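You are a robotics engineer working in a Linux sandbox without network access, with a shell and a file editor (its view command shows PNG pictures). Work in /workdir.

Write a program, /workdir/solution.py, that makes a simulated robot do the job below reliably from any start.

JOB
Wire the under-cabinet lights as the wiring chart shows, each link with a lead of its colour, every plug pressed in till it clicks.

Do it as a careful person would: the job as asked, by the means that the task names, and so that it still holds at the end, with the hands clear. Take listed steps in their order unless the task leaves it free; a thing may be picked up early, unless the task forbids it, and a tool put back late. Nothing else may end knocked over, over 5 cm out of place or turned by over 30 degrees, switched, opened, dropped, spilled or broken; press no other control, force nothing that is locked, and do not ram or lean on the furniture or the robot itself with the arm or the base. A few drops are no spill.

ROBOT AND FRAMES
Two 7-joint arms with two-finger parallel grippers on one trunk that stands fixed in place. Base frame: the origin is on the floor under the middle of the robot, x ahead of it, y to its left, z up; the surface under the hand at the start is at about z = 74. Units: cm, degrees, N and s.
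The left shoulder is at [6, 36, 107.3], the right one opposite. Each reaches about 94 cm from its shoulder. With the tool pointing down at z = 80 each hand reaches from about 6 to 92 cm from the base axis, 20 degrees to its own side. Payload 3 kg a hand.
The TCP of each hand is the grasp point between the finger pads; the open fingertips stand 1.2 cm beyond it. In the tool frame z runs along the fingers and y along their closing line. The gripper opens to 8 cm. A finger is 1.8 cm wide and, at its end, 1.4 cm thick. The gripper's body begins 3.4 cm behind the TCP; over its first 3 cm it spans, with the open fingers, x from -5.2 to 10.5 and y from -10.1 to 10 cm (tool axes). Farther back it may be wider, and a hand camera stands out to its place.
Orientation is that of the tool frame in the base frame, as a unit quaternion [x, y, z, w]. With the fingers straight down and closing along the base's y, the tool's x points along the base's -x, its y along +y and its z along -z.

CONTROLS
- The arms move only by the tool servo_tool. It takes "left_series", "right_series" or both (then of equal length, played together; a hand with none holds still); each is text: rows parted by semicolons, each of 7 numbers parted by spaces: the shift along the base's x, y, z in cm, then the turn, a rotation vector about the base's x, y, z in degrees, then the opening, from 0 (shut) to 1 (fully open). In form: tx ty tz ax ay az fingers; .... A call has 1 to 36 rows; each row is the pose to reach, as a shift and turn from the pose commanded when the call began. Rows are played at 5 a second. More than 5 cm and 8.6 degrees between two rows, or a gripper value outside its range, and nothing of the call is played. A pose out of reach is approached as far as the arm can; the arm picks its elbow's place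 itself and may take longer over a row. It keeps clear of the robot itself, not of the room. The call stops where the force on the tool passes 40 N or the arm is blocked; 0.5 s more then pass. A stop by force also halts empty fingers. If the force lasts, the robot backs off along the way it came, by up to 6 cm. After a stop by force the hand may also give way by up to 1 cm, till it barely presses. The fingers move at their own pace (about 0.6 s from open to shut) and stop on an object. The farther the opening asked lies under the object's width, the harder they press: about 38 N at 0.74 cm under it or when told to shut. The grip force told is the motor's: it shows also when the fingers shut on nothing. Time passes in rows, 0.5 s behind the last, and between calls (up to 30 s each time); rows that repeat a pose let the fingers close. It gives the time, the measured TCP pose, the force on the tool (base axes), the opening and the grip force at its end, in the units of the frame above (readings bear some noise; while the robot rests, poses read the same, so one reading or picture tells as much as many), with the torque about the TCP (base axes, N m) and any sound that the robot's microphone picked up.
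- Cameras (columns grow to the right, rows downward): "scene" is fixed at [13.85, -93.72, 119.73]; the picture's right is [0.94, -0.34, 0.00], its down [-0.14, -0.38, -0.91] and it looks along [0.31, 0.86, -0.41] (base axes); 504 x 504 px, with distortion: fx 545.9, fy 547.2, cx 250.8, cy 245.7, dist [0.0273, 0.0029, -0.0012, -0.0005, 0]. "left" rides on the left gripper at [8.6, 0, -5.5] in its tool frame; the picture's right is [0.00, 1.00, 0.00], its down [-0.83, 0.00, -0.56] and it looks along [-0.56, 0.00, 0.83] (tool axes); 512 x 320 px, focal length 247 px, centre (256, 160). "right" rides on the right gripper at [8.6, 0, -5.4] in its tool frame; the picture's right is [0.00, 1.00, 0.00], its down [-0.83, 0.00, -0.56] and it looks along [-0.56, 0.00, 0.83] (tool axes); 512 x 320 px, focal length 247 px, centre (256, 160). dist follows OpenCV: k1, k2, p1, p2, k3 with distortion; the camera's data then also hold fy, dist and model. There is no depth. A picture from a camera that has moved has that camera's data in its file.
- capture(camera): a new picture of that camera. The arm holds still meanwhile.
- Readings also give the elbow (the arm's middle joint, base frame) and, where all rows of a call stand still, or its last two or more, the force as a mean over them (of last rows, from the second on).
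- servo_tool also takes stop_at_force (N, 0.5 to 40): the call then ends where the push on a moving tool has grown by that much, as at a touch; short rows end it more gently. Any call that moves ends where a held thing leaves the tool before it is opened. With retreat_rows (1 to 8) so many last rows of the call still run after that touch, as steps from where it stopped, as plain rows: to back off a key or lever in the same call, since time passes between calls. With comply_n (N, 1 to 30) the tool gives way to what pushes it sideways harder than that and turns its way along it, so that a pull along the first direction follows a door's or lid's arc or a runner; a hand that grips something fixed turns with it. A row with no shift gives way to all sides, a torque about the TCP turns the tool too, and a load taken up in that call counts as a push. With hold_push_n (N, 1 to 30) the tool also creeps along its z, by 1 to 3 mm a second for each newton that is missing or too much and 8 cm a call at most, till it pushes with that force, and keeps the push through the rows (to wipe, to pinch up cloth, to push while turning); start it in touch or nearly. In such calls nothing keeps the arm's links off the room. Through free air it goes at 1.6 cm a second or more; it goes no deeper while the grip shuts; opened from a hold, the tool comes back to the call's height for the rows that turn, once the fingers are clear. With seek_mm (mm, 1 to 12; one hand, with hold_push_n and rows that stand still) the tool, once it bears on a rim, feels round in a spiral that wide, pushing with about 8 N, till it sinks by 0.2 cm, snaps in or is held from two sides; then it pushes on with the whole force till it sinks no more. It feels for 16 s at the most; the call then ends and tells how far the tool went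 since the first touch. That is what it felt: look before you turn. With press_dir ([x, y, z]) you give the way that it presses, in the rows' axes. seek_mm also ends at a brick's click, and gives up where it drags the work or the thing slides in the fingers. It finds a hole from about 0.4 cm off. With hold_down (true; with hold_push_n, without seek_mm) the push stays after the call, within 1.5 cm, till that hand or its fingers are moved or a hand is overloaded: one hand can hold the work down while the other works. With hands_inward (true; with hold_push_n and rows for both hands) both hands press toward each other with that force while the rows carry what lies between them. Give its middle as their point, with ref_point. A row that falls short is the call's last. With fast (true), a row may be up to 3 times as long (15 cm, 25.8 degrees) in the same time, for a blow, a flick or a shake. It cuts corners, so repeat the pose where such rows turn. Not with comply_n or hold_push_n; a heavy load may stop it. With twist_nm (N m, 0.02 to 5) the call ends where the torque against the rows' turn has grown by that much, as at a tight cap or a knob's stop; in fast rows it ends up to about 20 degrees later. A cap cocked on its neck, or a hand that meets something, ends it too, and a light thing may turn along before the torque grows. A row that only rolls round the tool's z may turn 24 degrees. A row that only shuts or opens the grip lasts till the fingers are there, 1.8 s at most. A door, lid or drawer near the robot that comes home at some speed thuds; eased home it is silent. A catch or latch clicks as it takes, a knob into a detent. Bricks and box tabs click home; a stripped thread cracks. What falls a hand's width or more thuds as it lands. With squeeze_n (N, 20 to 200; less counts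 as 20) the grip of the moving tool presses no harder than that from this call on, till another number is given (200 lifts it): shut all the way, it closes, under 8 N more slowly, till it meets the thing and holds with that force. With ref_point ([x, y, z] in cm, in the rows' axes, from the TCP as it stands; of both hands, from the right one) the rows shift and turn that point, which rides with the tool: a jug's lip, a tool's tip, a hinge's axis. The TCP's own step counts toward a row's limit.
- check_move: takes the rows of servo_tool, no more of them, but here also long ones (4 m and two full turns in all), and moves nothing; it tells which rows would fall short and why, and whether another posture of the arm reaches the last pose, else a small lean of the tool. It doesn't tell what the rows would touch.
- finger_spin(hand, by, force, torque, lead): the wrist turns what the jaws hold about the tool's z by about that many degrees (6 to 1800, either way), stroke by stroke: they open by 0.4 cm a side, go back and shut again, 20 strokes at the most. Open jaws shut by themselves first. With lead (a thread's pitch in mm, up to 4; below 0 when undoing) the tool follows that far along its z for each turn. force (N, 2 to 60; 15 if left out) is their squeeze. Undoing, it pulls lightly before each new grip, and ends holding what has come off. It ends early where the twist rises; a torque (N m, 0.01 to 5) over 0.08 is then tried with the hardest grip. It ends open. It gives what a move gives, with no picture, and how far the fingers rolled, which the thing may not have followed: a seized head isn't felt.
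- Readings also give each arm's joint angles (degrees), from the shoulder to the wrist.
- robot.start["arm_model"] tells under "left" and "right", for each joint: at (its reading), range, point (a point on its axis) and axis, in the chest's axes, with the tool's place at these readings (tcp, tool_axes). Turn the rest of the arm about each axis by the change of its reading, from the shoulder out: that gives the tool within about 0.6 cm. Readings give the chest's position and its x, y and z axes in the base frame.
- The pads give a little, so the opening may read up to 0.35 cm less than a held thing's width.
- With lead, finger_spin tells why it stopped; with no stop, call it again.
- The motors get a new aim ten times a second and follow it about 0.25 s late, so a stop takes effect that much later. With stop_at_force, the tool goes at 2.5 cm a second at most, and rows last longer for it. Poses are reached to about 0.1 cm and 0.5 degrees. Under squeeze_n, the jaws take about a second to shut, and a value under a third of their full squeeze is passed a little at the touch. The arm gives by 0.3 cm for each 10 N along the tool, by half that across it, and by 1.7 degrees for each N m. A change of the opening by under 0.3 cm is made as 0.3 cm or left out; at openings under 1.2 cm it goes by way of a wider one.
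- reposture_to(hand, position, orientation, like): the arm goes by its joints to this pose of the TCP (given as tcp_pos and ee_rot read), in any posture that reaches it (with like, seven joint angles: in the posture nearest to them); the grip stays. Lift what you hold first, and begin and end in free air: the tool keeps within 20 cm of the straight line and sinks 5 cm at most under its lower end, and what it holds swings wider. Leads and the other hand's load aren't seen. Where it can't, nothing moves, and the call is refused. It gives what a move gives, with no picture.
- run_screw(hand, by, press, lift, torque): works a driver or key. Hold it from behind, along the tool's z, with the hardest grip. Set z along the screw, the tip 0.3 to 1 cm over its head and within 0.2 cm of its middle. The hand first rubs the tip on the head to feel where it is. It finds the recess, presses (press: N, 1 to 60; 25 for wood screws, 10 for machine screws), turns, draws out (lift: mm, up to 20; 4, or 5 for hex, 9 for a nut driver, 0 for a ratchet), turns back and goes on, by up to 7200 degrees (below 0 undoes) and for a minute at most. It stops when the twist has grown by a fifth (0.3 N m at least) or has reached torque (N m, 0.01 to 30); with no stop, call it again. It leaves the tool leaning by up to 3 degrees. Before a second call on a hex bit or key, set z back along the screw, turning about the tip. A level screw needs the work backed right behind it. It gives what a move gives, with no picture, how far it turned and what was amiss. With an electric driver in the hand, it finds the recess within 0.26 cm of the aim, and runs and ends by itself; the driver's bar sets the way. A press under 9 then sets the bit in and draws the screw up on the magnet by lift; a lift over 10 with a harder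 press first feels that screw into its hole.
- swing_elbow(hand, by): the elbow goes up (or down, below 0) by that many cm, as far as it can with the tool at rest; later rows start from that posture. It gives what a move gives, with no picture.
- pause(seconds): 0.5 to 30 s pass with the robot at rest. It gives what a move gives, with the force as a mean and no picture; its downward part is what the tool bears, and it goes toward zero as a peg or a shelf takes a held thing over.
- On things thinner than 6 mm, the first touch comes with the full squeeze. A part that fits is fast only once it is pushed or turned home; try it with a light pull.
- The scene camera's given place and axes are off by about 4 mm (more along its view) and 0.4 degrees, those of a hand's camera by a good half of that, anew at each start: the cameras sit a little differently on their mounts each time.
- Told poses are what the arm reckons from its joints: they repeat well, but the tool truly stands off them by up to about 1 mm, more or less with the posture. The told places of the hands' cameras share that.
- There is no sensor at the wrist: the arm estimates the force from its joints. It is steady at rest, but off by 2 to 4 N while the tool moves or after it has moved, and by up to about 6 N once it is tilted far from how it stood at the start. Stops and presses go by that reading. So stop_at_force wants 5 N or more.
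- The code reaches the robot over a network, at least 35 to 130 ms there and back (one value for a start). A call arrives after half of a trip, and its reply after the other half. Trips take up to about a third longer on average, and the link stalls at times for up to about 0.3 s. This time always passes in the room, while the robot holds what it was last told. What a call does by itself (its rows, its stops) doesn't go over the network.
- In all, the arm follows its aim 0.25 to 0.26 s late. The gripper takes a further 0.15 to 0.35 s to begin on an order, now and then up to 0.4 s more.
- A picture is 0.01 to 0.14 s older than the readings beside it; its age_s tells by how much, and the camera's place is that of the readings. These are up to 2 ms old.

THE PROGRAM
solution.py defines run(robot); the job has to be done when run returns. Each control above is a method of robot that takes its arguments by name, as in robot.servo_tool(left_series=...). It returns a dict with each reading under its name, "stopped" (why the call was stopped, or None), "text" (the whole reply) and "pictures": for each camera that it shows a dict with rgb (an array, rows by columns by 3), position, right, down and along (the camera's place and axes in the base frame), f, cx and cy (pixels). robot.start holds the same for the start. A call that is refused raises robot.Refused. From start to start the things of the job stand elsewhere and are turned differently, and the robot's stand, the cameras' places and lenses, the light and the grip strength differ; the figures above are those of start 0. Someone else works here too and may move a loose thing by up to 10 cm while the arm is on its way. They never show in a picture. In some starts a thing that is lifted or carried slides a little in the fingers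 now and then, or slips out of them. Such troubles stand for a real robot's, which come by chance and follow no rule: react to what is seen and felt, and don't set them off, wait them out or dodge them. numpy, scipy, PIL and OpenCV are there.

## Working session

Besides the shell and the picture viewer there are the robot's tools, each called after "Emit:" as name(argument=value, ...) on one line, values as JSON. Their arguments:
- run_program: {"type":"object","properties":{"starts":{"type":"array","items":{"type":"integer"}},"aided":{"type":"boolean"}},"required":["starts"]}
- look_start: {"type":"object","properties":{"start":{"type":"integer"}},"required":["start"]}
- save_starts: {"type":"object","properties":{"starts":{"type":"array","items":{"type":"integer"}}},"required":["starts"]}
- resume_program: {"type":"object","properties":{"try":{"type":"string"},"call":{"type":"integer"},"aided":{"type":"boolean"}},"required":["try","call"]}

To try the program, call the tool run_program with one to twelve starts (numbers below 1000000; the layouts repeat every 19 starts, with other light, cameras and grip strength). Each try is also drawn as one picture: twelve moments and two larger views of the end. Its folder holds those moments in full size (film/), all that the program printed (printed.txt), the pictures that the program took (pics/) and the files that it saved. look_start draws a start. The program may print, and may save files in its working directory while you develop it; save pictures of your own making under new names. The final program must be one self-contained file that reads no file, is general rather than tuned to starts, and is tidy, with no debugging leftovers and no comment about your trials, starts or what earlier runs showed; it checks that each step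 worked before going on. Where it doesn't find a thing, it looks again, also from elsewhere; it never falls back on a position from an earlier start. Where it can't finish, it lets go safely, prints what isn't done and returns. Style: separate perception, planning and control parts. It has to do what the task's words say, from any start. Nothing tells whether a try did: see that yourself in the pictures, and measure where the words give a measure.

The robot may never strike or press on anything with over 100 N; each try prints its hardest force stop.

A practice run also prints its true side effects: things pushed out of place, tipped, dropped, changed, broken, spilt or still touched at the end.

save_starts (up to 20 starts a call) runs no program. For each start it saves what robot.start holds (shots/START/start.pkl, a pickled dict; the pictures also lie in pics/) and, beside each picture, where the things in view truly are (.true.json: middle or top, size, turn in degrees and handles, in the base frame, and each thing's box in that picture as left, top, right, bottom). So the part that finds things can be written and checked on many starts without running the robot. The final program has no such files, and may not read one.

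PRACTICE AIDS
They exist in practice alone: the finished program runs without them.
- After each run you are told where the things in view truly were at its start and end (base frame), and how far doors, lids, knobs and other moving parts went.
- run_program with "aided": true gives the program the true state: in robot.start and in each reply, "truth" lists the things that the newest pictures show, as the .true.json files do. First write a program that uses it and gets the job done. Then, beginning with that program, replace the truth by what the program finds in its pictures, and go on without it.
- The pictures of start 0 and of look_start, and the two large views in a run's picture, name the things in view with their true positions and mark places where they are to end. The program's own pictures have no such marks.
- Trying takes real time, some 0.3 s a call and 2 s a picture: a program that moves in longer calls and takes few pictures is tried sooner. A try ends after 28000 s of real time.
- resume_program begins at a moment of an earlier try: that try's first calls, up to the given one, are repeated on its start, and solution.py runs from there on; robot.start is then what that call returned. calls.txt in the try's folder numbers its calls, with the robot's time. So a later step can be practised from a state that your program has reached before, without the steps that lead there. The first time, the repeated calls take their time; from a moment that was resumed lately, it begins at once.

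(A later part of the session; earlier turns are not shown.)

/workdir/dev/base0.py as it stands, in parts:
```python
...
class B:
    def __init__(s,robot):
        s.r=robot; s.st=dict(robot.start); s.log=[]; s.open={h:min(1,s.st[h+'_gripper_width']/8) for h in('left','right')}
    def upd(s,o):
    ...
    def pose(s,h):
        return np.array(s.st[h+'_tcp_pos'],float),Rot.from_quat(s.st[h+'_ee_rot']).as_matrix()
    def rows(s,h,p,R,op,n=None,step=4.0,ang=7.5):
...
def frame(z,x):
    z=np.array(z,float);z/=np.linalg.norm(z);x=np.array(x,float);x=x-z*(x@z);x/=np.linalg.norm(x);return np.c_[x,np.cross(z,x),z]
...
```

```bash
cd /workdir; cat > dev/p0_model.py <<'E'
"""Wire the under-cabinet lights: six leads, each plugged into the two sockets that the chart names.

Parts: the model of the things, perception, planning, control, and the job that ties them together.
Lengths are in cm, angles in degrees, and poses are 4 x 4 matrices in the base frame.
"""
import itertools
from dataclasses import dataclass

import cv2
import numpy as np
from scipy import ndimage
from scipy.optimize import least_squares
from scipy.spatial.transform import Rotation

# ======================================================================================================
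# Model: the chart, the board, a lead and the hand
# ======================================================================================================

HANDS = ("left", "right")
SIDE = {"left": 1.0, "right": -1.0}
TABLE_Z = 74.0
UP = np.array([0.0, 0.0, 1.0])

# The chart's links. The first socket of each is in the front row; the crowded hub is served first.
LINKS = (
    ("white", "hub 2", "range IN"),
    ("white", "hub 1", "sink IN"),
    ("white", "hub 3", "nook IN"),
    ("red", "dimmer OUT", "hub IN"),
    ("black", "driver OUT", "dimmer IN"),
    ("blue", "corner IN", "range OUT"),
)
COLOURS = ("white", "red", "black", "blue")

# Board frame: origin on the table under the middle of the front edge, x to the back, y to the left.
SOCKETS = {
    "driver OUT": (3.85, 27.44, 4.8),
    "dimmer IN": (3.85, 20.28, 4.4),
    "dimmer OUT": (3.85, 13.68, 4.4),
    "hub IN": (3.85, 5.85, 4.4),
    "hub 1": (3.85, 1.65, 4.4),
    "hub 2": (3.85, -2.52, 4.4),
    "hub 3": (3.85, -6.70, 4.4),
    "nook IN": (3.85, -15.18, 3.8),
    "corner IN": (3.85, -29.12, 3.8),
    "sink IN": (11.85, 6.96, 3.8),
    "range IN": (11.85, -6.94, 3.8),
    "range OUT": (11.85, -32.88, 3.8),
}
PLAIN_SOCKETS = ("dimmer IN", "dimmer OUT", "nook IN", "corner IN", "sink IN", "range IN", "range OUT")

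# Boxes (x from, x to, y from, y to, top) with their shade.
PLATE = (0.0, 16.6, -40.0, 40.0, 1.6)
DEVICES = (
    ((1.05, 5.75, 25.5, 29.9, 4.8), "dark"),
    ((1.05, 5.75, 29.9, 37.2, 4.8), "mixed"),
    ((1.05, 5.55, 12.05, 21.8, 4.4), "light"),
    ((1.05, 5.55, -8.8, 8.0, 4.4), "dark"),
    ((1.6, 5.1, -16.6, -13.8, 3.8), "light"),
    ((0.7, 6.3, -22.5, -16.9, 3.8), "light"),
    ((1.6, 5.1, -30.5, -27.8, 3.8), "light"),
    ((0.7, 6.3, -36.4, -30.8, 3.8), "light"),
    ((9.5, 13.1, 5.2, 34.7, 3.8), "light"),
    ((9.5, 13.1, -34.7, -5.2, 3.8), "light"),
    ((15.1, 16.7, -40.0, 40.0, 4.5), "dark"),
)
KNOB = (2.7, 5.1, 15.7, 18.2, 4.9)
CHART_FOOT, CHART_LEAN, CHART_TOP, CHART_HALF_WIDTH = 17.5, 31.0, 27.5, 32.0

# A plug, measured back from its tip, and its cord.
PIN_END, BODY_END, RELIEF_END = 1.0, 3.6, 4.8
BODY_MIDDLE = (PIN_END + BODY_END) / 2
BODY_HALF, CORD_RADIUS, CORD_LENGTH = 0.65, 0.23, 25.0

# Boxes of the hand in the tool frame (lower corner, upper corner).
HAND_BOXES = (
    ((-2.5, -10.1, -5.5), (2.5, 10.1, -3.4)),
    ((-3.2, -10.1, -12.6), (3.2, 10.1, -5.5)),
    ((-5.25, -1.7, -8.2), (-2.0, 1.7, -4.6)),
    ((7.6, -1.2, -7.4), (10.5, 1.2, -4.9)),
    ((3.2, -0.5, -10.0), (8.4, 0.5, -7.2)),
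)


def finger_boxes(width):
    """Boxes of both fingers in the tool frame at this opening."""
    half = width / 2
    one = (((-0.9, half, -1.0), (0.9, half + 1.45, 1.2)), ((-1.05, half + 0.3, -3.4), (1.05, half + 2.6, -1.0)))
    other = tuple(((a[0], -b[1], a[2]), (b[0], -a[1], b[2])) for a, b in one)
    return one + other


# ======================================================================================================
# Geometry
# ======================================================================================================

def unit(v):
    v = np.asarray(v, float)
    return v / np.maximum(np.linalg.norm(v, axis=-1, keepdims=True), 1e-9)


def turn(axis, degrees):
    """Rotation matrices about an axis, given as a letter or as vectors."""
    axis = np.eye(3)["xyz".index(axis)] if isinstance(axis, str) else unit(axis)
    vectors = axis * np.radians(np.asarray(degrees, float))[..., None]
    return Rotation.from_rotvec(vectors.reshape(-1, 3)).as_matrix().reshape(vectors.shape + (3,))


def rotation_vector(matrices):
    """Rotation vectors, in degrees."""
    vectors = Rotation.from_matrix(matrices.reshape(-1, 3, 3)).as_rotvec(degrees=True)
    return vectors.reshape(matrices.shape[:-1])


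def transposed(matrices):
    return np.swapaxes(matrices, -1, -2)


def make_pose(position, rotation):
    position, rotation = np.asarray(position, float), np.asarray(rotation, float)
    pose = np.zeros(np.broadcast_shapes(position.shape[:-1], rotation.shape[:-2]) + (4, 4))
    pose[..., :3, :3], pose[..., :3, 3], pose[..., 3, 3] = rotation, position, 1.0
    return pose


def shifted(pose, by):
    return make_pose(pose[..., :3, 3] + by, pose[..., :3, :3])


def to_outer(pose, points):
    """Points given in the frame of a pose, in the frame that the pose is given in."""
    return np.asarray(points, float) @ transposed(pose[..., :3, :3]) + pose[..., None, :3, 3]


def to_inner(pose, points):
    return (np.asarray(points, float) - pose[..., None, :3, 3]) @ pose[..., :3, :3]


def pose_gap(a, b):
    """Distance and angle between poses."""
    cosine = ((a[..., :3, :3] * b[..., :3, :3]).sum((-1, -2)) - 1) / 2
    return np.linalg.norm(a[..., :3, 3] - b[..., :3, 3], axis=-1), np.degrees(np.arccos(np.clip(cosine, -1, 1)))


def blend(a, b, share):
    """The pose at a share of the straight way from a to b."""
    vector = rotation_vector(b[..., :3, :3] @ transposed(a[..., :3, :3]))
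    rotation = turn(vector, np.linalg.norm(vector, axis=-1) * share) @ a[..., :3, :3]
    return make_pose(a[..., :3, 3] * (1 - share) + b[..., :3, 3] * share, rotation)


def subdivide(poses, step, angle):
    """Poses along a path (first axis), without its start, at most a step and an angle apart."""
    fine = []
    for a, b in zip(poses[:-1], poses[1:]):
        distance, rotation = pose_gap(a, b)
        count = int(max(1, np.ceil(max(np.max(distance) / step, np.max(rotation) / angle))))
        fine += [blend(a, b, (k + 1) / count) for k in range(count)]
    return fine


def box_corners(low, high):
    return np.array(list(itertools.product(*zip(low, high))), float)


def box_distance(points, low, high):
    """Signed distance of points from a box."""
    gap = np.maximum(np.asarray(low, points.dtype) - points, points - np.asarray(high, points.dtype))
    return np.sqrt((np.maximum(gap, 0) ** 2).sum(-1)) + np.minimum(gap.max(-1), 0)


def standing_box(box):
    """Lower and upper corner of a box that stands on the table."""
    return (box[0], box[2], 0.0), (box[1], box[3], box[4])


def across(axis):
    """Two directions square to an axis; the second is level."""
    level = unit(np.cross(UP, axis) + [0.0, 1e-6, 0.0])
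    return np.cross(level, axis), level


DOWN = np.diag([-1.0, 1.0, -1.0])


@dataclass
class Plug:
    """A plug: the middle of its body and the direction to its tip."""
    colour: str
    centre: np.ndarray
    axis: np.ndarray
    score: float = 1.0

    def at(self, back):
        """Points on the axis, measured back from the tip."""
        return self.centre + np.multiply.outer(BODY_MIDDLE - np.asarray(back, float), self.axis)

    @property
    def lying(self):
        return abs(self.axis[2]) < 0.14 and self.centre[2] < TABLE_Z + BODY_HALF + 0.35


class Board:
    """The board with the devices, at a pose."""

    def __init__(self, x, y, z, yaw):
        self.place = np.array([x, y, z, yaw], float)
        self.pose = make_pose([x, y, z], turn("z", yaw))

    def point(self, local):
        return to_outer(self.pose, [local])[0]

    def socket(self, name):
        return self.point(SOCKETS[name])

    def seated_plug(self, colour, name):
        return Plug(colour, self.socket(name) + (BODY_MIDDLE - PIN_END) * UP, -UP)


E
cat > dev/p1_percept.py <<'E'
# ======================================================================================================
# Perception
# ======================================================================================================

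def ramp(values, low, high):
    return np.clip((values - low) / (high - low), 0.0, 1.0)


class View:
    """A picture of a hand's camera. `mount` corrects the camera's place (cm) and axes (degrees)."""

    def __init__(self, picture, hand, tool_pose, width, mount):
        self.hand, self.mount, self.tool_pose, self.width = hand, mount, tool_pose, width
        self.told_origin = np.array(picture["position"], float)
        self.told_axes = np.array([picture["right"], picture["down"], picture["along"]], float).T
        self.focal, self.centre = picture["f"], np.array([picture["cx"], picture["cy"]])
        self.rgb = np.asarray(picture["rgb"])
        self.shape = self.rgb.shape[:2]
        self.free = ~self.cover([to_outer(tool_pose, box_corners(*box)) for box in finger_boxes(width)], 7)
        self.features = self._features()
        self.maps = {}

    def _features(self):
        """Brightness, redness and yellowness as logarithms, each less that of the wooden table."""
        log = np.log(cv2.GaussianBlur(self.rgb.astype(np.float32), (0, 0), 0.6) + 10)
        features = np.dstack([log.mean(2), log[..., 0] - log[..., 1], log[..., 1] - log[..., 2]])
        samples = features[self.free][::7]
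        wood = np.array([np.median(samples[:, 0]), 0.19, 0.28])
        for reach in (0.12, 0.07, 0.05):
            near = samples[np.linalg.norm(samples[:, 1:] - wood[1:], axis=1) < reach]
            wood = np.median(near, axis=0) if len(near) > 200 else wood
        self.wood = wood
        return (features - wood).astype(np.float32)

    def camera(self, mount=None):
        mount = self.mount if mount is None else mount
        axes = self.told_axes @ Rotation.from_rotvec(mount[3:], degrees=True).as_matrix()
        return self.told_origin + self.told_axes @ mount[:3], axes

    def project(self, points, camera=None):
        """Pixel indices (column, row) of points, and their depths."""
        origin, axes = camera or self.camera()
        local = (np.asarray(points) - origin) @ axes
        depth = np.maximum(local[..., 2], 0.5)
        return self.centre - 0.5 + self.focal * local[..., :2] / depth[..., None], depth

    def cover(self, solids, margin):
        """The pixels that convex solids, given by their corners, cover."""
        mask = np.zeros(self.shape, np.uint8)
        for corners in solids:
            pixels, depth = self.project(corners)
            if depth.max() > 0.5:
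                cv2.fillConvexPoly(mask, cv2.convexHull(np.round(pixels).astype(np.int32)), 1)
        return cv2.dilate(mask, np.ones((margin, margin), np.uint8)) > 0

    def sample(self, image, points, usable=None):
        """Values of an image at points, and whether each could be seen."""
        pixels, _ = self.project(points)
        column, row = np.round(pixels[..., 0]).astype(int), np.round(pixels[..., 1]).astype(int)
        inside = (column >= 0) & (column < self.shape[1]) & (row >= 0) & (row < self.shape[0])
        column, row = np.where(inside, column, 0), np.where(inside, row, 0)
        return image[row, column], inside & (self.free if usable is None else usable)[row, column]

    def colour_map(self, colour, board):
        """How much each pixel looks like a lead of this colour, and the pixels where that tells something."""
        if colour not in self.maps:
            light, red, yellow = np.moveaxis(self.features, 2, 0)
            grey = -(red * self.wood[1] + yellow * self.wood[2]) / (self.wood[1:] @ self.wood[1:])
            neutral = ramp(-grey, -2.2, -1.7) * ramp(-red, -0.1, 0.0)
            likeness = {
                "red": ramp(red, 0.15, 0.55) * ramp(-yellow, -0.25, -0.05),
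                "blue": ramp(grey, 1.2, 3.0),
                "white": ramp(grey, 0.25, 0.75) * neutral * ramp(light, -0.35, 0.05),
                "black": ramp(grey, 0.1, 0.65) * neutral * ramp(-light, 0.05, 0.35),
            }[colour]
            alike = {"white": ("light", "mixed"), "black": ("dark", "mixed")}.get(colour, ())
            solids = [to_outer(board.pose, box_corners((box[0], box[2], PLATE[4]), (box[1], box[3], box[4])))
                      for box, shade in DEVICES if shade in alike]
            self.maps[colour] = likeness.astype(np.float32), self.free & ~self.cover(solids, 5)
        return self.maps[colour]


# ---------------------------------------------------------------------------------------- the board

def board_pattern():
    """Points of the board with the weights that their brightness and yellowness get in a match."""
    points, weights = [], []
    for (x0, x1, y0, y1, top), shade in DEVICES[:-1]:
        if shade != "mixed":
            for x, y in itertools.product((x0 + 0.7, x1 - 0.7), np.linspace(y0 + 0.6, y1 - 0.6, 6)):
                points.append((x, y, top))
                weights.append((1.0 if shade == "light" else -2.5, -1.0))
    for y in np.linspace(-39, 39, 30):
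        points += [(0.4, y, PLATE[4]), (8.7, y, PLATE[4]), (-1.2, y, 0.0)]
        weights += [(0.0, 2.0), (0.0, 1.0), (0.0, -1.0)]
    for x, y in itertools.product((2.0, 4.0), (23.6, 10.0, -11.3, -25.1, 39.0, -38.5)):
        points.append((x, y, PLATE[4]))
        weights.append((0.0, 3.0))
    return np.array(points), np.array(weights)


def find_board(views):
    """The board's rough pose, by matching its pattern of light, dark and orange parts; None if not seen."""
    cell, pad = 0.4, 115
    points, weights = board_pattern()
    xs, ys = np.arange(30, 85, cell), np.arange(-40, 40, cell)
    wide = np.meshgrid(xs[0] + cell * np.arange(-pad, len(xs) + pad),
                       ys[0] + cell * np.arange(-pad, len(ys) + pad), indexing="ij")
    layers = {}
    for height in np.unique(points[:, 2]):
        grid = np.dstack([*wide, np.full_like(wide[0], TABLE_Z + height)])
        total, count = 0.0, 0.0
        for view in views:
            values, seen = view.sample(view.features[..., ::2], grid)
            total, count = total + np.clip(values, -0.6, 0.6) * seen[..., None], count + seen[..., None]
        layers[height] = total / np.maximum(count, 1)
    best = (0.0, None)
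    for yaw in np.arange(-20, 20.1, 0.8):
        match = np.zeros((len(xs), len(ys)))
        cells = pad + np.round(points @ turn("z", yaw).T / cell).astype(int)
        for (i, j, _), height, weight in zip(cells, points[:, 2], weights):
            match += layers[height][i:i + len(xs), j:j + len(ys)] @ weight
        i, j = np.unravel_index(match.argmax(), match.shape)
        best = max(best, (match[i, j], (xs[i], ys[j], TABLE_Z, yaw)), key=lambda item: item[0])
    return Board(*best[1]) if best[0] > 0.12 * np.abs(weights).sum() else None


def find_hole(view, guess, reach):
    """The pixel of a socket's dark hole near a guessed point, or None."""
    cell = 0.05
    steps = np.arange(-40, 41) * cell
    dx, dy = np.meshgrid(steps, steps, indexing="ij")
    grid = guess + np.dstack([dx, dy, np.zeros_like(dx)])
    pixels, depth = view.project(grid)
    if depth[40, 40] > 42 or not view.sample(view.free, grid[25:56:5, 25:56:5])[1].all():
        return None
    pixels = pixels.astype(np.float32)
    patch = cv2.remap(np.exp(view.features[..., 0]), pixels[..., 0], pixels[..., 1], cv2.INTER_CUBIC,
                      borderMode=cv2.BORDER_REPLICATE)
    surround = cv2.morphologyEx(patch, cv2.MORPH_CLOSE, cv2.getStructuringElement(cv2.MORPH_ELLIPSE, (25, 25)))
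    dark = cv2.GaussianBlur(1 - patch / surround, (0, 0), 3.0)
    i, j = np.unravel_index(np.where(np.hypot(dx, dy) < reach, dark, -1).argmax(), dark.shape)
    if dark[i, j] < 0.2 or np.hypot(dx[i, j], dy[i, j]) > reach - 2 * cell:
        return None
    mass = np.maximum(dark - 0.6 * dark[i, j], 0) * (np.hypot(dx - dx[i, j], dy - dy[i, j]) < 0.5)
    return view.project(np.tensordot(mass, grid, 2) / mass.sum())[0]


def refine_board(board, views, mounts):
    """Fit the board's pose and the cameras' mounts to the holes seen. Gives the board and the holes that agree."""
    spread = np.array([5, 5, 0.12, 5] + 2 * [0.15, 0.15, 0.15, 0.2, 0.2, 0.2])
    prior = np.r_[board.place[:2], TABLE_Z, board.place[3], np.zeros(12)]
    agreeing = []
    for reach in (0.9, 0.6):
        holes = [(view, name, find_hole(view, board.socket(name), reach)) for view in views for name in PLAIN_SOCKETS]
        holes = [hole for hole in holes if hole[2] is not None]
        if len(holes) < 4:
            return board, []

        def misfit(values):
            trial, mount = Board(*values[:4]), dict(zip(HANDS, values[4:].reshape(2, 6)))
            return np.array([view.project(trial.socket(name), view.camera(mount[view.hand]))[0] - pixel
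                             for view, name, pixel in holes]) / 0.8

        fit = least_squares(lambda values: np.r_[misfit(values).ravel(), (values - prior) / spread],
                            np.r_[board.place, mounts["left"], mounts["right"]], loss="soft_l1", x_scale=spread)
        board = Board(*fit.x[:4])
        mounts["left"][:], mounts["right"][:] = fit.x[4:].reshape(2, 6)
        agreeing = [hole[1] for hole, error in zip(holes, misfit(fit.x)) if np.linalg.norm(error) < 2.5]
    return board, agreeing


# ---------------------------------------------------------------------------------------- the plugs

# Probes around a plug's outline: (back from the tip, sideways), in groups with a weight each.
PROBES = (
    (0.75, [(back, side) for back in (1.4, 2.3, 3.2) for side in (-0.4, 0.0, 0.4)]),
    (0.25, [(back, 0.0) for back in (4.0, 4.5, 5.0, 5.5)]),
    (-0.45, [(back, side) for back in (1.5, 2.3, 3.1) for side in (-1.2, 1.2)]),
    (-0.30, [(0.3, -0.6), (0.3, 0.6), (-0.5, 0.0), (-0.9, 0.0)]),
    (-0.25, [(back, side) for back in (4.6, 5.2) for side in (-0.75, 0.75)]),
)


def plug_scores(views, board, colour, centres, axes):
    """How well plugs at these poses agree with the pictures, up to 1, and from how many views they are seen."""
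    total, count = 0.0, 0.0
    for view in views:
        likeness, usable = view.colour_map(colour, board)
        sideways = unit(np.cross(axes, centres - view.camera()[0]))
        score, share = 0.0, None
        for weight, probes in PROBES:
            back, side = np.array(probes).T[..., None]
            points = centres[..., None, :] + (BODY_MIDDLE - back) * axes[..., None, :] + side * sideways[..., None, :]
            values, seen = view.sample(likeness, points, usable)
            score = score + weight * ((values * seen).sum(-1) + 0.02) / (seen.sum(-1) + 0.06)
            share = seen.mean(-1) ** 2 if share is None else share
        total, count = total + score * share, count + share
    return total / np.maximum(count, 0.8), count


def outline_distances(view, camera, pixels, centre, axis, half):
    """Signed distances (pixels) from the outlines of a plug's coloured parts and of its pin."""
    backs = np.array([0.0, PIN_END, BODY_END, RELIEF_END, RELIEF_END + 0.7])
    marks, depth = view.project(centre + np.outer(BODY_MIDDLE - backs, axis), camera)
    forward = unit(marks[-1] - marks[0])
    along, aside = (pixels - marks[0]) @ forward, (pixels - marks[0]) @ [-forward[1], forward[0]]
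    stations, scale = (marks - marks[0]) @ forward, view.focal / depth
    end_on = abs(axis @ unit(centre - camera[0]))

    def part(k, first, last):
        radius = np.interp(along, stations[k:k + 2], (first * scale[k], last * scale[k + 1]))
        cap = end_on * radius * np.sqrt(np.clip(1 - (aside / radius) ** 4, 0.02, 1))
        return np.maximum(np.abs(aside) - radius, np.maximum(stations[k] - along, along - stations[k + 1]) - cap)

    coloured = np.minimum.reduce([part(1, half, half), part(2, 0.42, 0.26), part(3, CORD_RADIUS, CORD_RADIUS)])
    return coloured, part(0, 0.3, 0.3), along < stations[3]


def refine_plug(views, board, plug, lying):
    """Fit a plug's outline to the pictures; a lying plug is kept flat on the table."""
    if lying:
        plug = Plug(plug.colour, np.r_[plug.centre[:2], board.place[2] + BODY_HALF], unit(plug.axis * [1, 1, 0]))
    patches = []
    for view in views:
        likeness, usable = view.colour_map(plug.colour, board)
        middle, depth = view.project(plug.centre)
        scale, camera = view.focal / depth, view.camera()
        span = np.arange(-int(3.4 * scale), int(3.4 * scale) + 1, 1 + int(scale // 18))
        pixels = np.dstack(np.meshgrid(span + int(middle[0]), span + int(middle[1]))).reshape(-1, 2)
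        pixels = pixels[((pixels >= 0) & (pixels < view.shape[::-1])).all(1)]
        coloured, pin, short = outline_distances(view, camera, pixels, plug.centre, plug.axis, BODY_HALF)
        on_pin = (pin < 0.12 * scale) & (coloured > 0)
        pixels = pixels[(coloured < 0.7 * scale) & ~on_pin & short & usable[pixels[:, 1], pixels[:, 0]]]
        if len(pixels) > 40:
            patches.append((view, camera, pixels, likeness[pixels[:, 1], pixels[:, 0]]))
    if not patches:
        return Plug(plug.colour, plug.centre, plug.axis, 0.0)
    tilts = np.array(across(plug.axis))
    free = np.array([1, 1, not lying, not lying, 1])

    def placed(values):
        moves = values[:5] * free
        return plug.centre + moves[:3], unit(plug.axis + moves[3:] @ tilts)

    def misfit(values, softness):
        rows = [values[:5] / [1.5, 1.5, 1.5, 0.6, 0.6], values[5:] / 0.04]
        for (view, camera, pixels, likeness), extra in zip(patches, values[5:]):
            distance = outline_distances(view, camera, pixels, *placed(values), BODY_HALF + 0.06 + extra)[0]
            rows.append(0.5 - 0.5 * np.tanh(distance / softness) - likeness)
        return np.concatenate(rows)

    values = np.zeros(5 + len(patches))
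    for softness in (2.5, 1.2):
        values = least_squares(misfit, values + 1e-3, args=(softness,), x_scale=0.1, diff_step=None, max_nfev=15,
                               ftol=1e-4).x
    centre, axis = placed(values)
    return Plug(plug.colour, centre, axis, float(plug_scores(views, board, plug.colour, centre, axis)[0]))


def sphere_directions(count):
    k = np.arange(count) + 0.5
    height, angle = 1 - 2 * k / count, k * np.pi * (3 - np.sqrt(5))
    return np.c_[np.sqrt(1 - height ** 2)[:, None] * np.c_[np.cos(angle), np.sin(angle)], height]


def find_plugs(views, board, colour, low, high, lying):
    """The plugs of a colour within a box, best first. With `lying`, only those flat on the table."""
    cell = 0.3
    heights = [board.place[2] + BODY_HALF] if lying else np.arange(low[2], high[2], cell)
    grid = np.stack(np.meshgrid(np.arange(low[0], high[0], cell), np.arange(low[1], high[1], cell), heights,
                                indexing="ij"), -1).astype(np.float32)
    total, count = 0.0, 0.0
    for view in views:
        likeness, usable = view.colour_map(colour, board)
        scale = view.focal / np.linalg.norm(view.camera()[0] - (np.add(low, high) / 2))
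        values, seen = view.sample(cv2.GaussianBlur(likeness, (0, 0), 0.36 * scale), grid, usable)
        total, count = total + values * seen, count + seen
    least_views = 1 if lying else 2
    thickness = total / np.maximum(count, 1) * (count >= least_views) + 0.01 * count
    peaks = (thickness == ndimage.maximum_filter(thickness, 5)) & (thickness > 0.55)
    if lying:
        angles = np.radians(np.arange(0, 360, 10))
        axes = np.c_[np.cos(angles), np.sin(angles), np.zeros_like(angles)]
    else:
        axes = sphere_directions(300)
    guesses = []
    for peak in grid[peaks][np.argsort(-thickness[peaks])[:60]]:
        centres = peak + np.multiply.outer([-0.8, -0.4, 0.0, 0.4, 0.8], axes)
        scores, _ = plug_scores(views, board, colour, centres, np.broadcast_to(axes, centres.shape))
        i, j = np.unravel_index(scores.argmax(), scores.shape)
        guesses.append(Plug(colour, centres[i, j], axes[j], scores[i, j]))
    plugs = []
    for guess in sorted(guesses, key=lambda plug: -plug.score)[:16]:
        if guess.score > 0.4 and all(np.linalg.norm(guess.centre - plug.centre) > 1.3 for plug in plugs):
            plug = refine_plug(views, board, guess, lying)
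            seen_from = plug_scores(views, board, colour, plug.centre, plug.axis)[1]
            if plug.score > 0.5 and seen_from > least_views - 0.6:
                plugs.append(plug)
    return sorted(plugs, key=lambda plug: -plug.score)


E
cat > dev/load.py <<'E'
import sys,glob,pickle,json,numpy as np,cv2,time
np.set_printoptions(precision=2,suppress=True,linewidth=200)
for f in sorted(glob.glob('/workdir/dev/p[0-9]_*.py')): exec(compile(open(f).read(),f,'exec'))
def oldview(e,mounts):
    tag,h,p,st=e
    T=make_pose(st[h+'_tcp_pos'],Rotation.from_quat(st[h+'_ee_rot']).as_matrix())
    return View(p,h,T,st[h+'_gripper_width'],mounts[h])
def mont(ims, cols):
    h=max(i.shape[0] for i in ims); w=max(i.shape[1] for i in ims)
    M=np.zeros(((len(ims)+cols-1)//cols*h,cols*w,3),np.uint8)
    for k,i in enumerate(ims): M[(k//cols)*h:(k//cols)*h+i.shape[0],(k%cols)*w:(k%cols)*w+i.shape[1]]=i
    return M
def draw(v,plugs=(),board=None,txt='',sc=1,base=None):
    im=np.ascontiguousarray((v.rgb if base is None else base)[:,:,::-1]).copy()
    if sc!=1: im=cv2.resize(im,None,fx=sc,fy=sc,interpolation=cv2.INTER_CUBIC)
    P=lambda X: tuple(int(round(c)) for c in (v.project(X)[0]+.5)*sc-.5)
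    if board is not None:
        for n in SOCKETS: cv2.circle(im,P(board.socket(n)),1,(0,255,0),-1)
    for p in plugs:
        cv2.line(im,P(p.at(0)),P(p.at(4.8)),(0,200,0),1); cv2.circle(im,P(p.at(0)),2,(255,0,255),-1)
        cv2.circle(im,P(p.at(1)),1,(0,255,255),-1);cv2.circle(im,P(p.at(3.6)),1,(0,255,255),-1)
    im=np.ascontiguousarray(im[::-1,::-1]); cv2.putText(im,txt,(5,im.shape[0]-8),0,0.5,(0,255,255),1); return im
E
cat > tmp/t1.py <<'E'
exec(open('/workdir/dev/load.py').read())
ims=[]
for s in range(10):
    L=pickle.load(open(f'runs/007_start{s}/log.pkl','rb'))
    mounts={h:np.zeros(6) for h in HANDS}
    V=[oldview(e,mounts) for e in L]
    t=time.time(); b0=find_board([V[4]]); t1=time.time()
    b,ag=refine_board(b0,V,mounts); t2=time.time()
    print(s,b0.place,b.place,len(ag),mounts['left'],mounts['right'],'%.1f %.1f'%(t1-t,t2-t1))
    T={}
    for f in glob.glob(f'shots/{s}/pics/*.true.json'):
        for t in json.load(open(f))['things']:
            if 'plug' in t['name']: T[tuple(t['centre'])]=t
    al=[]
    t=time.time()
    for c in COLOURS:
        P=find_plugs([V[i] for i in (0,1,2,3,5)],b,c,(20,-55,74),(b.place[0],55,76),True); al+=P
        o=''
        for p in P:
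            m=min(T,key=lambda k:np.linalg.norm(p.at(2.4)-k)); e=(p.at(2.4)-m)[:2]
            o+=' | %.2f'%p.score+(' %s %.0f'%(e,(np.degrees(np.arctan2(p.axis[1],p.axis[0]))-T[m]['yaw']-90+180)%360-180) if np.linalg.norm(e)<2 else ' ?%s'%p.centre[:2].round())
        print('   ',c,o)
    print('   t',time.time()-t)
    if s<6: ims+=[draw(V[0],al,b,str(s)),draw(V[1],al,b)]
cv2.imwrite('tmp/v.png',mont(ims,4))
E
python tmp/t1.py
```

```text
0 [49.2 -8.8 74.   0. ] [49.83 -9.14 73.99  0.02] 18 [ 0.02  0.07 -0.02 -0.09  0.01 -0.05] [-0.02 -0.04  0.02  0.07  0.11  0.01] 0.4 0.1
    white  | 0.99 [-0.32 -0.15] -1 | 0.99 [-0.31 -0.07] 1 | 0.99 [-0.25 -0.09] 0 | 0.99 [-0.43 -0.  ] 1 | 0.99 [-0.39  0.01] -0 | 0.94 [-0.4  -0.12] -1 | 0.55 ?[ 33. -40.] | 0.54 ?[28. -4.] | 0.53 ?[ 33. -17.] | 0.53 ?[ 30. -44.] | 0.51 ?[30.  1.]
    red  | 0.99 [-0.37 -0.17] -0 | 0.98 [-0.34 -0.12] -1
    black  | 0.86 [-0.29 -0.22] -1 | 0.84 [-0.33 -0.29] -0
    blue  | 0.88 ?[ 47. -33.] | 0.88 ?[ 46. -28.] | 0.84 ?[20. 53.] | 0.79 ?[19. 47.] | 0.56 ?[20. 31.]
   t 5.296381711959839
1 [55.2  6.4 74.   0. ] [54.81  5.98 74.18  0.35] 12 [ 0.04 -0.06  0.08  0.09  0.09 -0.12] [-0.04 -0.    0.39  0.02 -0.26  0.  ] 0.3 0.1
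    white  | 0.99 [0.02 0.07] -1 | 0.99 [-0.    0.03] -0 | 0.98 [-0.16  0.09] 1 | 0.97 [-0.2  0.1] -1 | 0.96 [-0.4  -0.02] 2 | 0.95 [-0.38  0.05] 3
    red  | 0.98 [-0.32  0.04] 0 | 0.98 [-0.37  0.04] 1 | 0.54 ?[37. 26.] | 0.52 ?[38. 21.]
    black  | 0.87 [-0.23  0.19] 3 | 0.80 [-0.36  0.15] 3
    blue  | 0.95 ?[38. -8.] | 0.93 ?[ 39. -13.] | 0.77 ?[21. 39.] | 0.75 ?[21. 51.] | 0.74 ?[21. 44.] | 0.71 ?[21. 41.]
   t 5.079900026321411
2 [59.6 -4.  74.   0. ] [60.19 -4.2  74.12  0.02] 8 [-0.02 -0.03  0.02  0.04 -0.01  0.02] [ 0.02  0.01  0.16  0.04 -0.01  0.01] 0.3 0.1
    white  | 0.99 [ 0.07 -0.13] -1 | 0.99 [ 0.15 -0.12] -1 | 0.94 [-0.01 -0.17] 1 | 0.92 [-0.04 -0.12] 0 | 0.89 [ 0.06 -0.21] -1 | 0.89 [ 0.05 -0.19] 3 | 0.60 ?[ 36. -36.] | 0.58 ?[45. -4.] | 0.57 ?[45. -8.] | 0.55 ?[39.  6.] | 0.52 ?[47. -9.] | 0.51 ?[ 36. -32.]
    red  | 0.99 [-0.1  -0.16] -0 | 0.98 [-0.2 -0.3] -0
    black  | 0.85 [-0.08  0.04] 1 | 0.76 [-0.12  0.02] 0
    blue  | 0.91 ?[ 44. -21.] | 0.91 ?[22. 34.] | 0.80 ?[23. 54.] | 0.76 ?[ 45. -16.] | 0.71 ?[23. 46.] | 0.70 ?[23. 50.] | 0.70 ?[23. 40.] | 0.69 ?[23. 39.] | 0.69 ?[23. 44.]
   t 4.648473739624023
3 [64.4  1.2 74.   0. ] [64.69  0.91 74.01  0.04] 4 [ 0.   -0.    0.01 -0.    0.03  0.  ] [0. 0. 0. 0. 0. 0.] 0.3 0.1
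    white  | 0.98 [-0.02 -0.05] -2 | 0.98 [0.16 0.09] 0 | 0.97 [-0.04 -0.04] 3 | 0.96 [-0.1   0.05] 1 | 0.96 [0.18 0.01] 0 | 0.91 [-0.19  0.06] -0 | 0.70 ?[ 47. -22.] | 0.53 ?[ 50. -15.] | 0.52 ?[ 39. -22.] | 0.51 ?[ 49. -10.] | 0.51 ?[ 46. -12.]
    red  | 0.98 [-0.42 -0.09] -3 | 0.96 [-0.34  0.  ] -4 | 0.57 ?[42. 25.] | 0.56 ?[41. 22.] | 0.52 ?[44. 20.] | 0.52 ?[48. 24.] | 0.51 ?[46. 25.]
    black  | 0.88 [-0.36 -0.05] 2 | 0.82 [-0.21  0.05] 0
    blue  | 0.93 ?[24. 36.] | 0.91 ?[ 57. -19.] | 0.91 ?[ 59. -22.] | 0.83 ?[24. 55.] | 0.76 ?[24. 54.] | 0.75 ?[24. 51.] | 0.75 ?[24. 48.] | 0.74 ?[24. 41.]
   t 4.9291090965271
4 [64.4 -4.  74.   0. ] [65.13 -4.02 73.98 -0.28] 7 [-0.07 -0.05  0.01  0.07 -0.07  0.06] [ 0.07  0.05 -0.05 -0.11  0.18  0.01] 0.3 0.1
    white  | 0.99 [-0.02 -0.04] 1 | 0.98 [-0.1   0.05] -0 | 0.96 [-0.07  0.02] 0 | 0.94 [-0.03 -0.05] -0 | 0.93 [-0.04 -0.02] 0 | 0.87 [-0.1   0.23] 1 | 0.51 ?[ 46. -13.] | 0.50 ?[ 42. -45.]
    red  | 0.99 [-0.06 -0.11] -0 | 0.98 [-0.16 -0.12] -1 | 0.56 ?[48. 14.] | 0.54 ?[50. 13.] | 0.53 ?[55. 17.]
    black  | 0.84 [-0.    0.28] 3 | 0.83 [-0.21  0.18] 4
    blue  | 0.90 ?[24. 34.] | 0.80 ?[ 59. -24.] | 0.76 ?[ 59. -29.] | 0.74 ?[24. 36.] | 0.74 ?[24. 54.] | 0.65 ?[24. 38.] | 0.65 ?[24. 47.] | 0.63 ?[24. 50.] | 0.62 ?[24. 49.] | 0.61 ?[24. 42.]
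   t 3.174285650253296
5 [54.4 -4.  74.   0. ] [54.4 -4.  74.   0. ] 0 [0. 0. 0. 0. 0. 0.] [0. 0. 0. 0. 0. 0.] 0.3 0.0
    white  | 0.99 [-0.02  0.04] 0 | 0.99 [0.04 0.07] 1 | 0.97 [-0.01  0.31] 2 | 0.95 [0.03 0.31] -1 | 0.82 [0.07 0.34] 1 | 0.78 [0.05 0.22] 0 | 0.64 ?[ 35. -38.] | 0.54 ?[ 36. -34.] | 0.52 ?[ 36. -39.] | 0.52 ?[ 42. -40.]
    red  | 0.98 [-0.06  0.26] 1 | 0.97 [-0.13  0.16] 2
    black  | 0.82 [-0.19  0.03] 1 | 0.79 [-0.17  0.09] 0
    blue  | 0.91 ?[21. 34.] | 0.83 ?[ 52. -21.] | 0.83 ?[ 52. -26.] | 0.79 ?[21. 54.] | 0.76 ?[21. 50.] | 0.75 ?[21. 43.] | 0.75 ?[21. 46.] | 0.74 ?[21. 36.] | 0.73 ?[21. 39.] | 0.69 ?[21. 51.]
   t 2.8432657718658447
6 [50.  11.2 74.  -0.8] [49.94 11.08 74.07 -0.13] 20 [ 0.06 -0.05  0.12  0.08  0.1  -0.06] [-0.06  0.01  0.12 -0.03 -0.1  -0.23] 0.3 0.1
    white  | 0.99 [-0.16  0.11] 1 | 0.99 [-0.1   0.08] 1 | 0.99 [-0.17  0.23] 1 | 0.99 [-0.26  0.12] 0 | 0.98 [-0.28  0.06] -1 | 0.97 [-0.24  0.1 ] 1 | 0.83 ?[ 50. -51.] | 0.75 ?[ 47. -53.] | 0.61 ?[ 50. -55.] | 0.60 ?[ 31. -27.] | 0.58 ?[37. 10.] | 0.54 ?[35. 26.] | 0.54 ?[ 32. -32.]
    red  | 0.99 [-0.15  0.05] 1 | 0.98 [-0.29 -0.01] -2 | 0.57 [-1.18 -1.61] 172
    black 
    blue  | 0.94 ?[41. -8.] | 0.94 ?[43. -4.] | 0.71 ?[20. 52.] | 0.68 ?[20. 53.] | 0.51 ?[20. 39.]
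   t 3.8540101051330566
7 [58.8  6.  74.   0. ] [58.8  6.  74.   0. ] 0 [0. 0. 0. 0. 0. 0.] [0. 0. 0. 0. 0. 0.] 0.3 0.0
    white  | 0.99 [-0.31  0.11] -1 | 0.96 [-0.44  0.1 ] -1 | 0.96 [-0.28 -0.01] -2 | 0.90 [-0.3  -0.03] -1 | 0.80 [-0.34  0.14] 1 | 0.78 [-0.28  0.1 ] 1 | 0.56 ?[42. 17.] | 0.52 ?[45. -4.] | 0.52 ?[44. 16.] | 0.51 ?[43. -0.] | 0.50 ?[39. 13.]
    red  | 0.94 [ 0.27 -0.05] -1 | 0.86 [-0.31  0.03] 0 | 0.60 ?[43. 29.]
    black  | 0.85 [0.16 0.11] -1 | 0.84 [0.22 0.06] 0
    blue  | 0.89 ?[23. 38.] | 0.84 ?[ 53. -16.] | 0.81 ?[ 51. -20.] | 0.81 ?[23. 53.] | 0.74 ?[23. 41.] | 0.74 ?[23. 50.] | 0.72 ?[23. 47.]
   t 5.739979982376099
8 [49.6  6.4 74.   0. ] [50.01  6.09 74.13  0.18] 19 [ 0.07 -0.05  0.11  0.07  0.14 -0.15] [-0.07 -0.05 -0.02  0.01 -0.13  0.1 ] 0.3 0.1
    white  | 0.99 [0.02 0.1 ] -0 | 0.99 [0.09 0.08] -0 | 0.98 [-0.1  0.2] 1 | 0.97 [-0.1   0.14] -0 | 0.96 [-0.12  0.13] 2 | 0.95 [-0.07  0.11] 2 | 0.53 [-1.49 -0.41] 179
    red  | 0.98 [-0.24  0.05] 0 | 0.98 [-0.15  0.1 ] 1 | 0.55 ?[34. 22.] | 0.53 ?[34. 17.]
    black  | 0.85 [-0.15  0.21] 2 | 0.83 [-0.14  0.21] 1
    blue  | 0.85 ?[ 42. -16.] | 0.83 ?[ 40. -12.] | 0.73 ?[20. 50.] | 0.70 ?[20. 48.] | 0.69 ?[20. 56.] | 0.54 ?[20. 38.] | 0.51 ?[20. 43.]
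   t 4.418574094772339
9 [50.   5.6 74.   0. ] [50.08  5.95 74.11 -0.03] 20 [-0.18 -0.04  0.09  0.05 -0.07  0.03] [ 0.17  0.08  0.1  -0.02 -0.07 -0.19] 0.3 0.1
    white  | 0.99 [-0.11 -0.09] 1 | 0.99 [-0.03  0.01] 1 | 0.98 [-0.06 -0.02] 2 | 0.98 [-0.09  0.03] 1 | 0.98 [-0.08  0.02] 3 | 0.96 [-0.03  0.02] 2 | 0.58 ?[ 26. -34.] | 0.55 ?[ 30. -32.] | 0.52 ?[ 26. -29.] | 0.51 ?[35. -1.]
    red  | 0.99 [-0.14 -0.06] -1 | 0.99 [-0.14 -0.01] -1 | 0.53 ?[34. 26.]
    black 
    blue  | 0.94 ?[ 43. -15.] | 0.89 ?[ 43. -20.] | 0.76 ?[20. 54.] | 0.75 ?[20. 51.] | 0.62 ?[20. 37.]
   t 4.763517379760742
```

```bash
cd /workdir; cat > tmp/t2.py <<'E'
exec(open('/workdir/dev/load.py').read())
ims=[]
for s,k,c in [(6,0,'black'),(9,0,'black'),(9,2,'black'),(5,1,'white'),(7,1,'white'),(7,1,'blue')]:
    L=pickle.load(open(f'runs/007_start{s}/log.pkl','rb'))
    mounts={h:np.zeros(6) for h in HANDS}
    V=[oldview(e,mounts) for e in L]
    b=find_board([V[4]]); v=V[k]
    m,u=v.colour_map(c,b); x=np.dstack([m*255]*3); x[~u]=x[~u]*.5+[60,0,0]
    ims+=[draw(v,[],b,str(s)),draw(v,base=x.astype('u1'),txt=c)]
cv2.imwrite('tmp/v.png',mont(ims,4))
E
python tmp/t2.py
```

```text
(no output)
```

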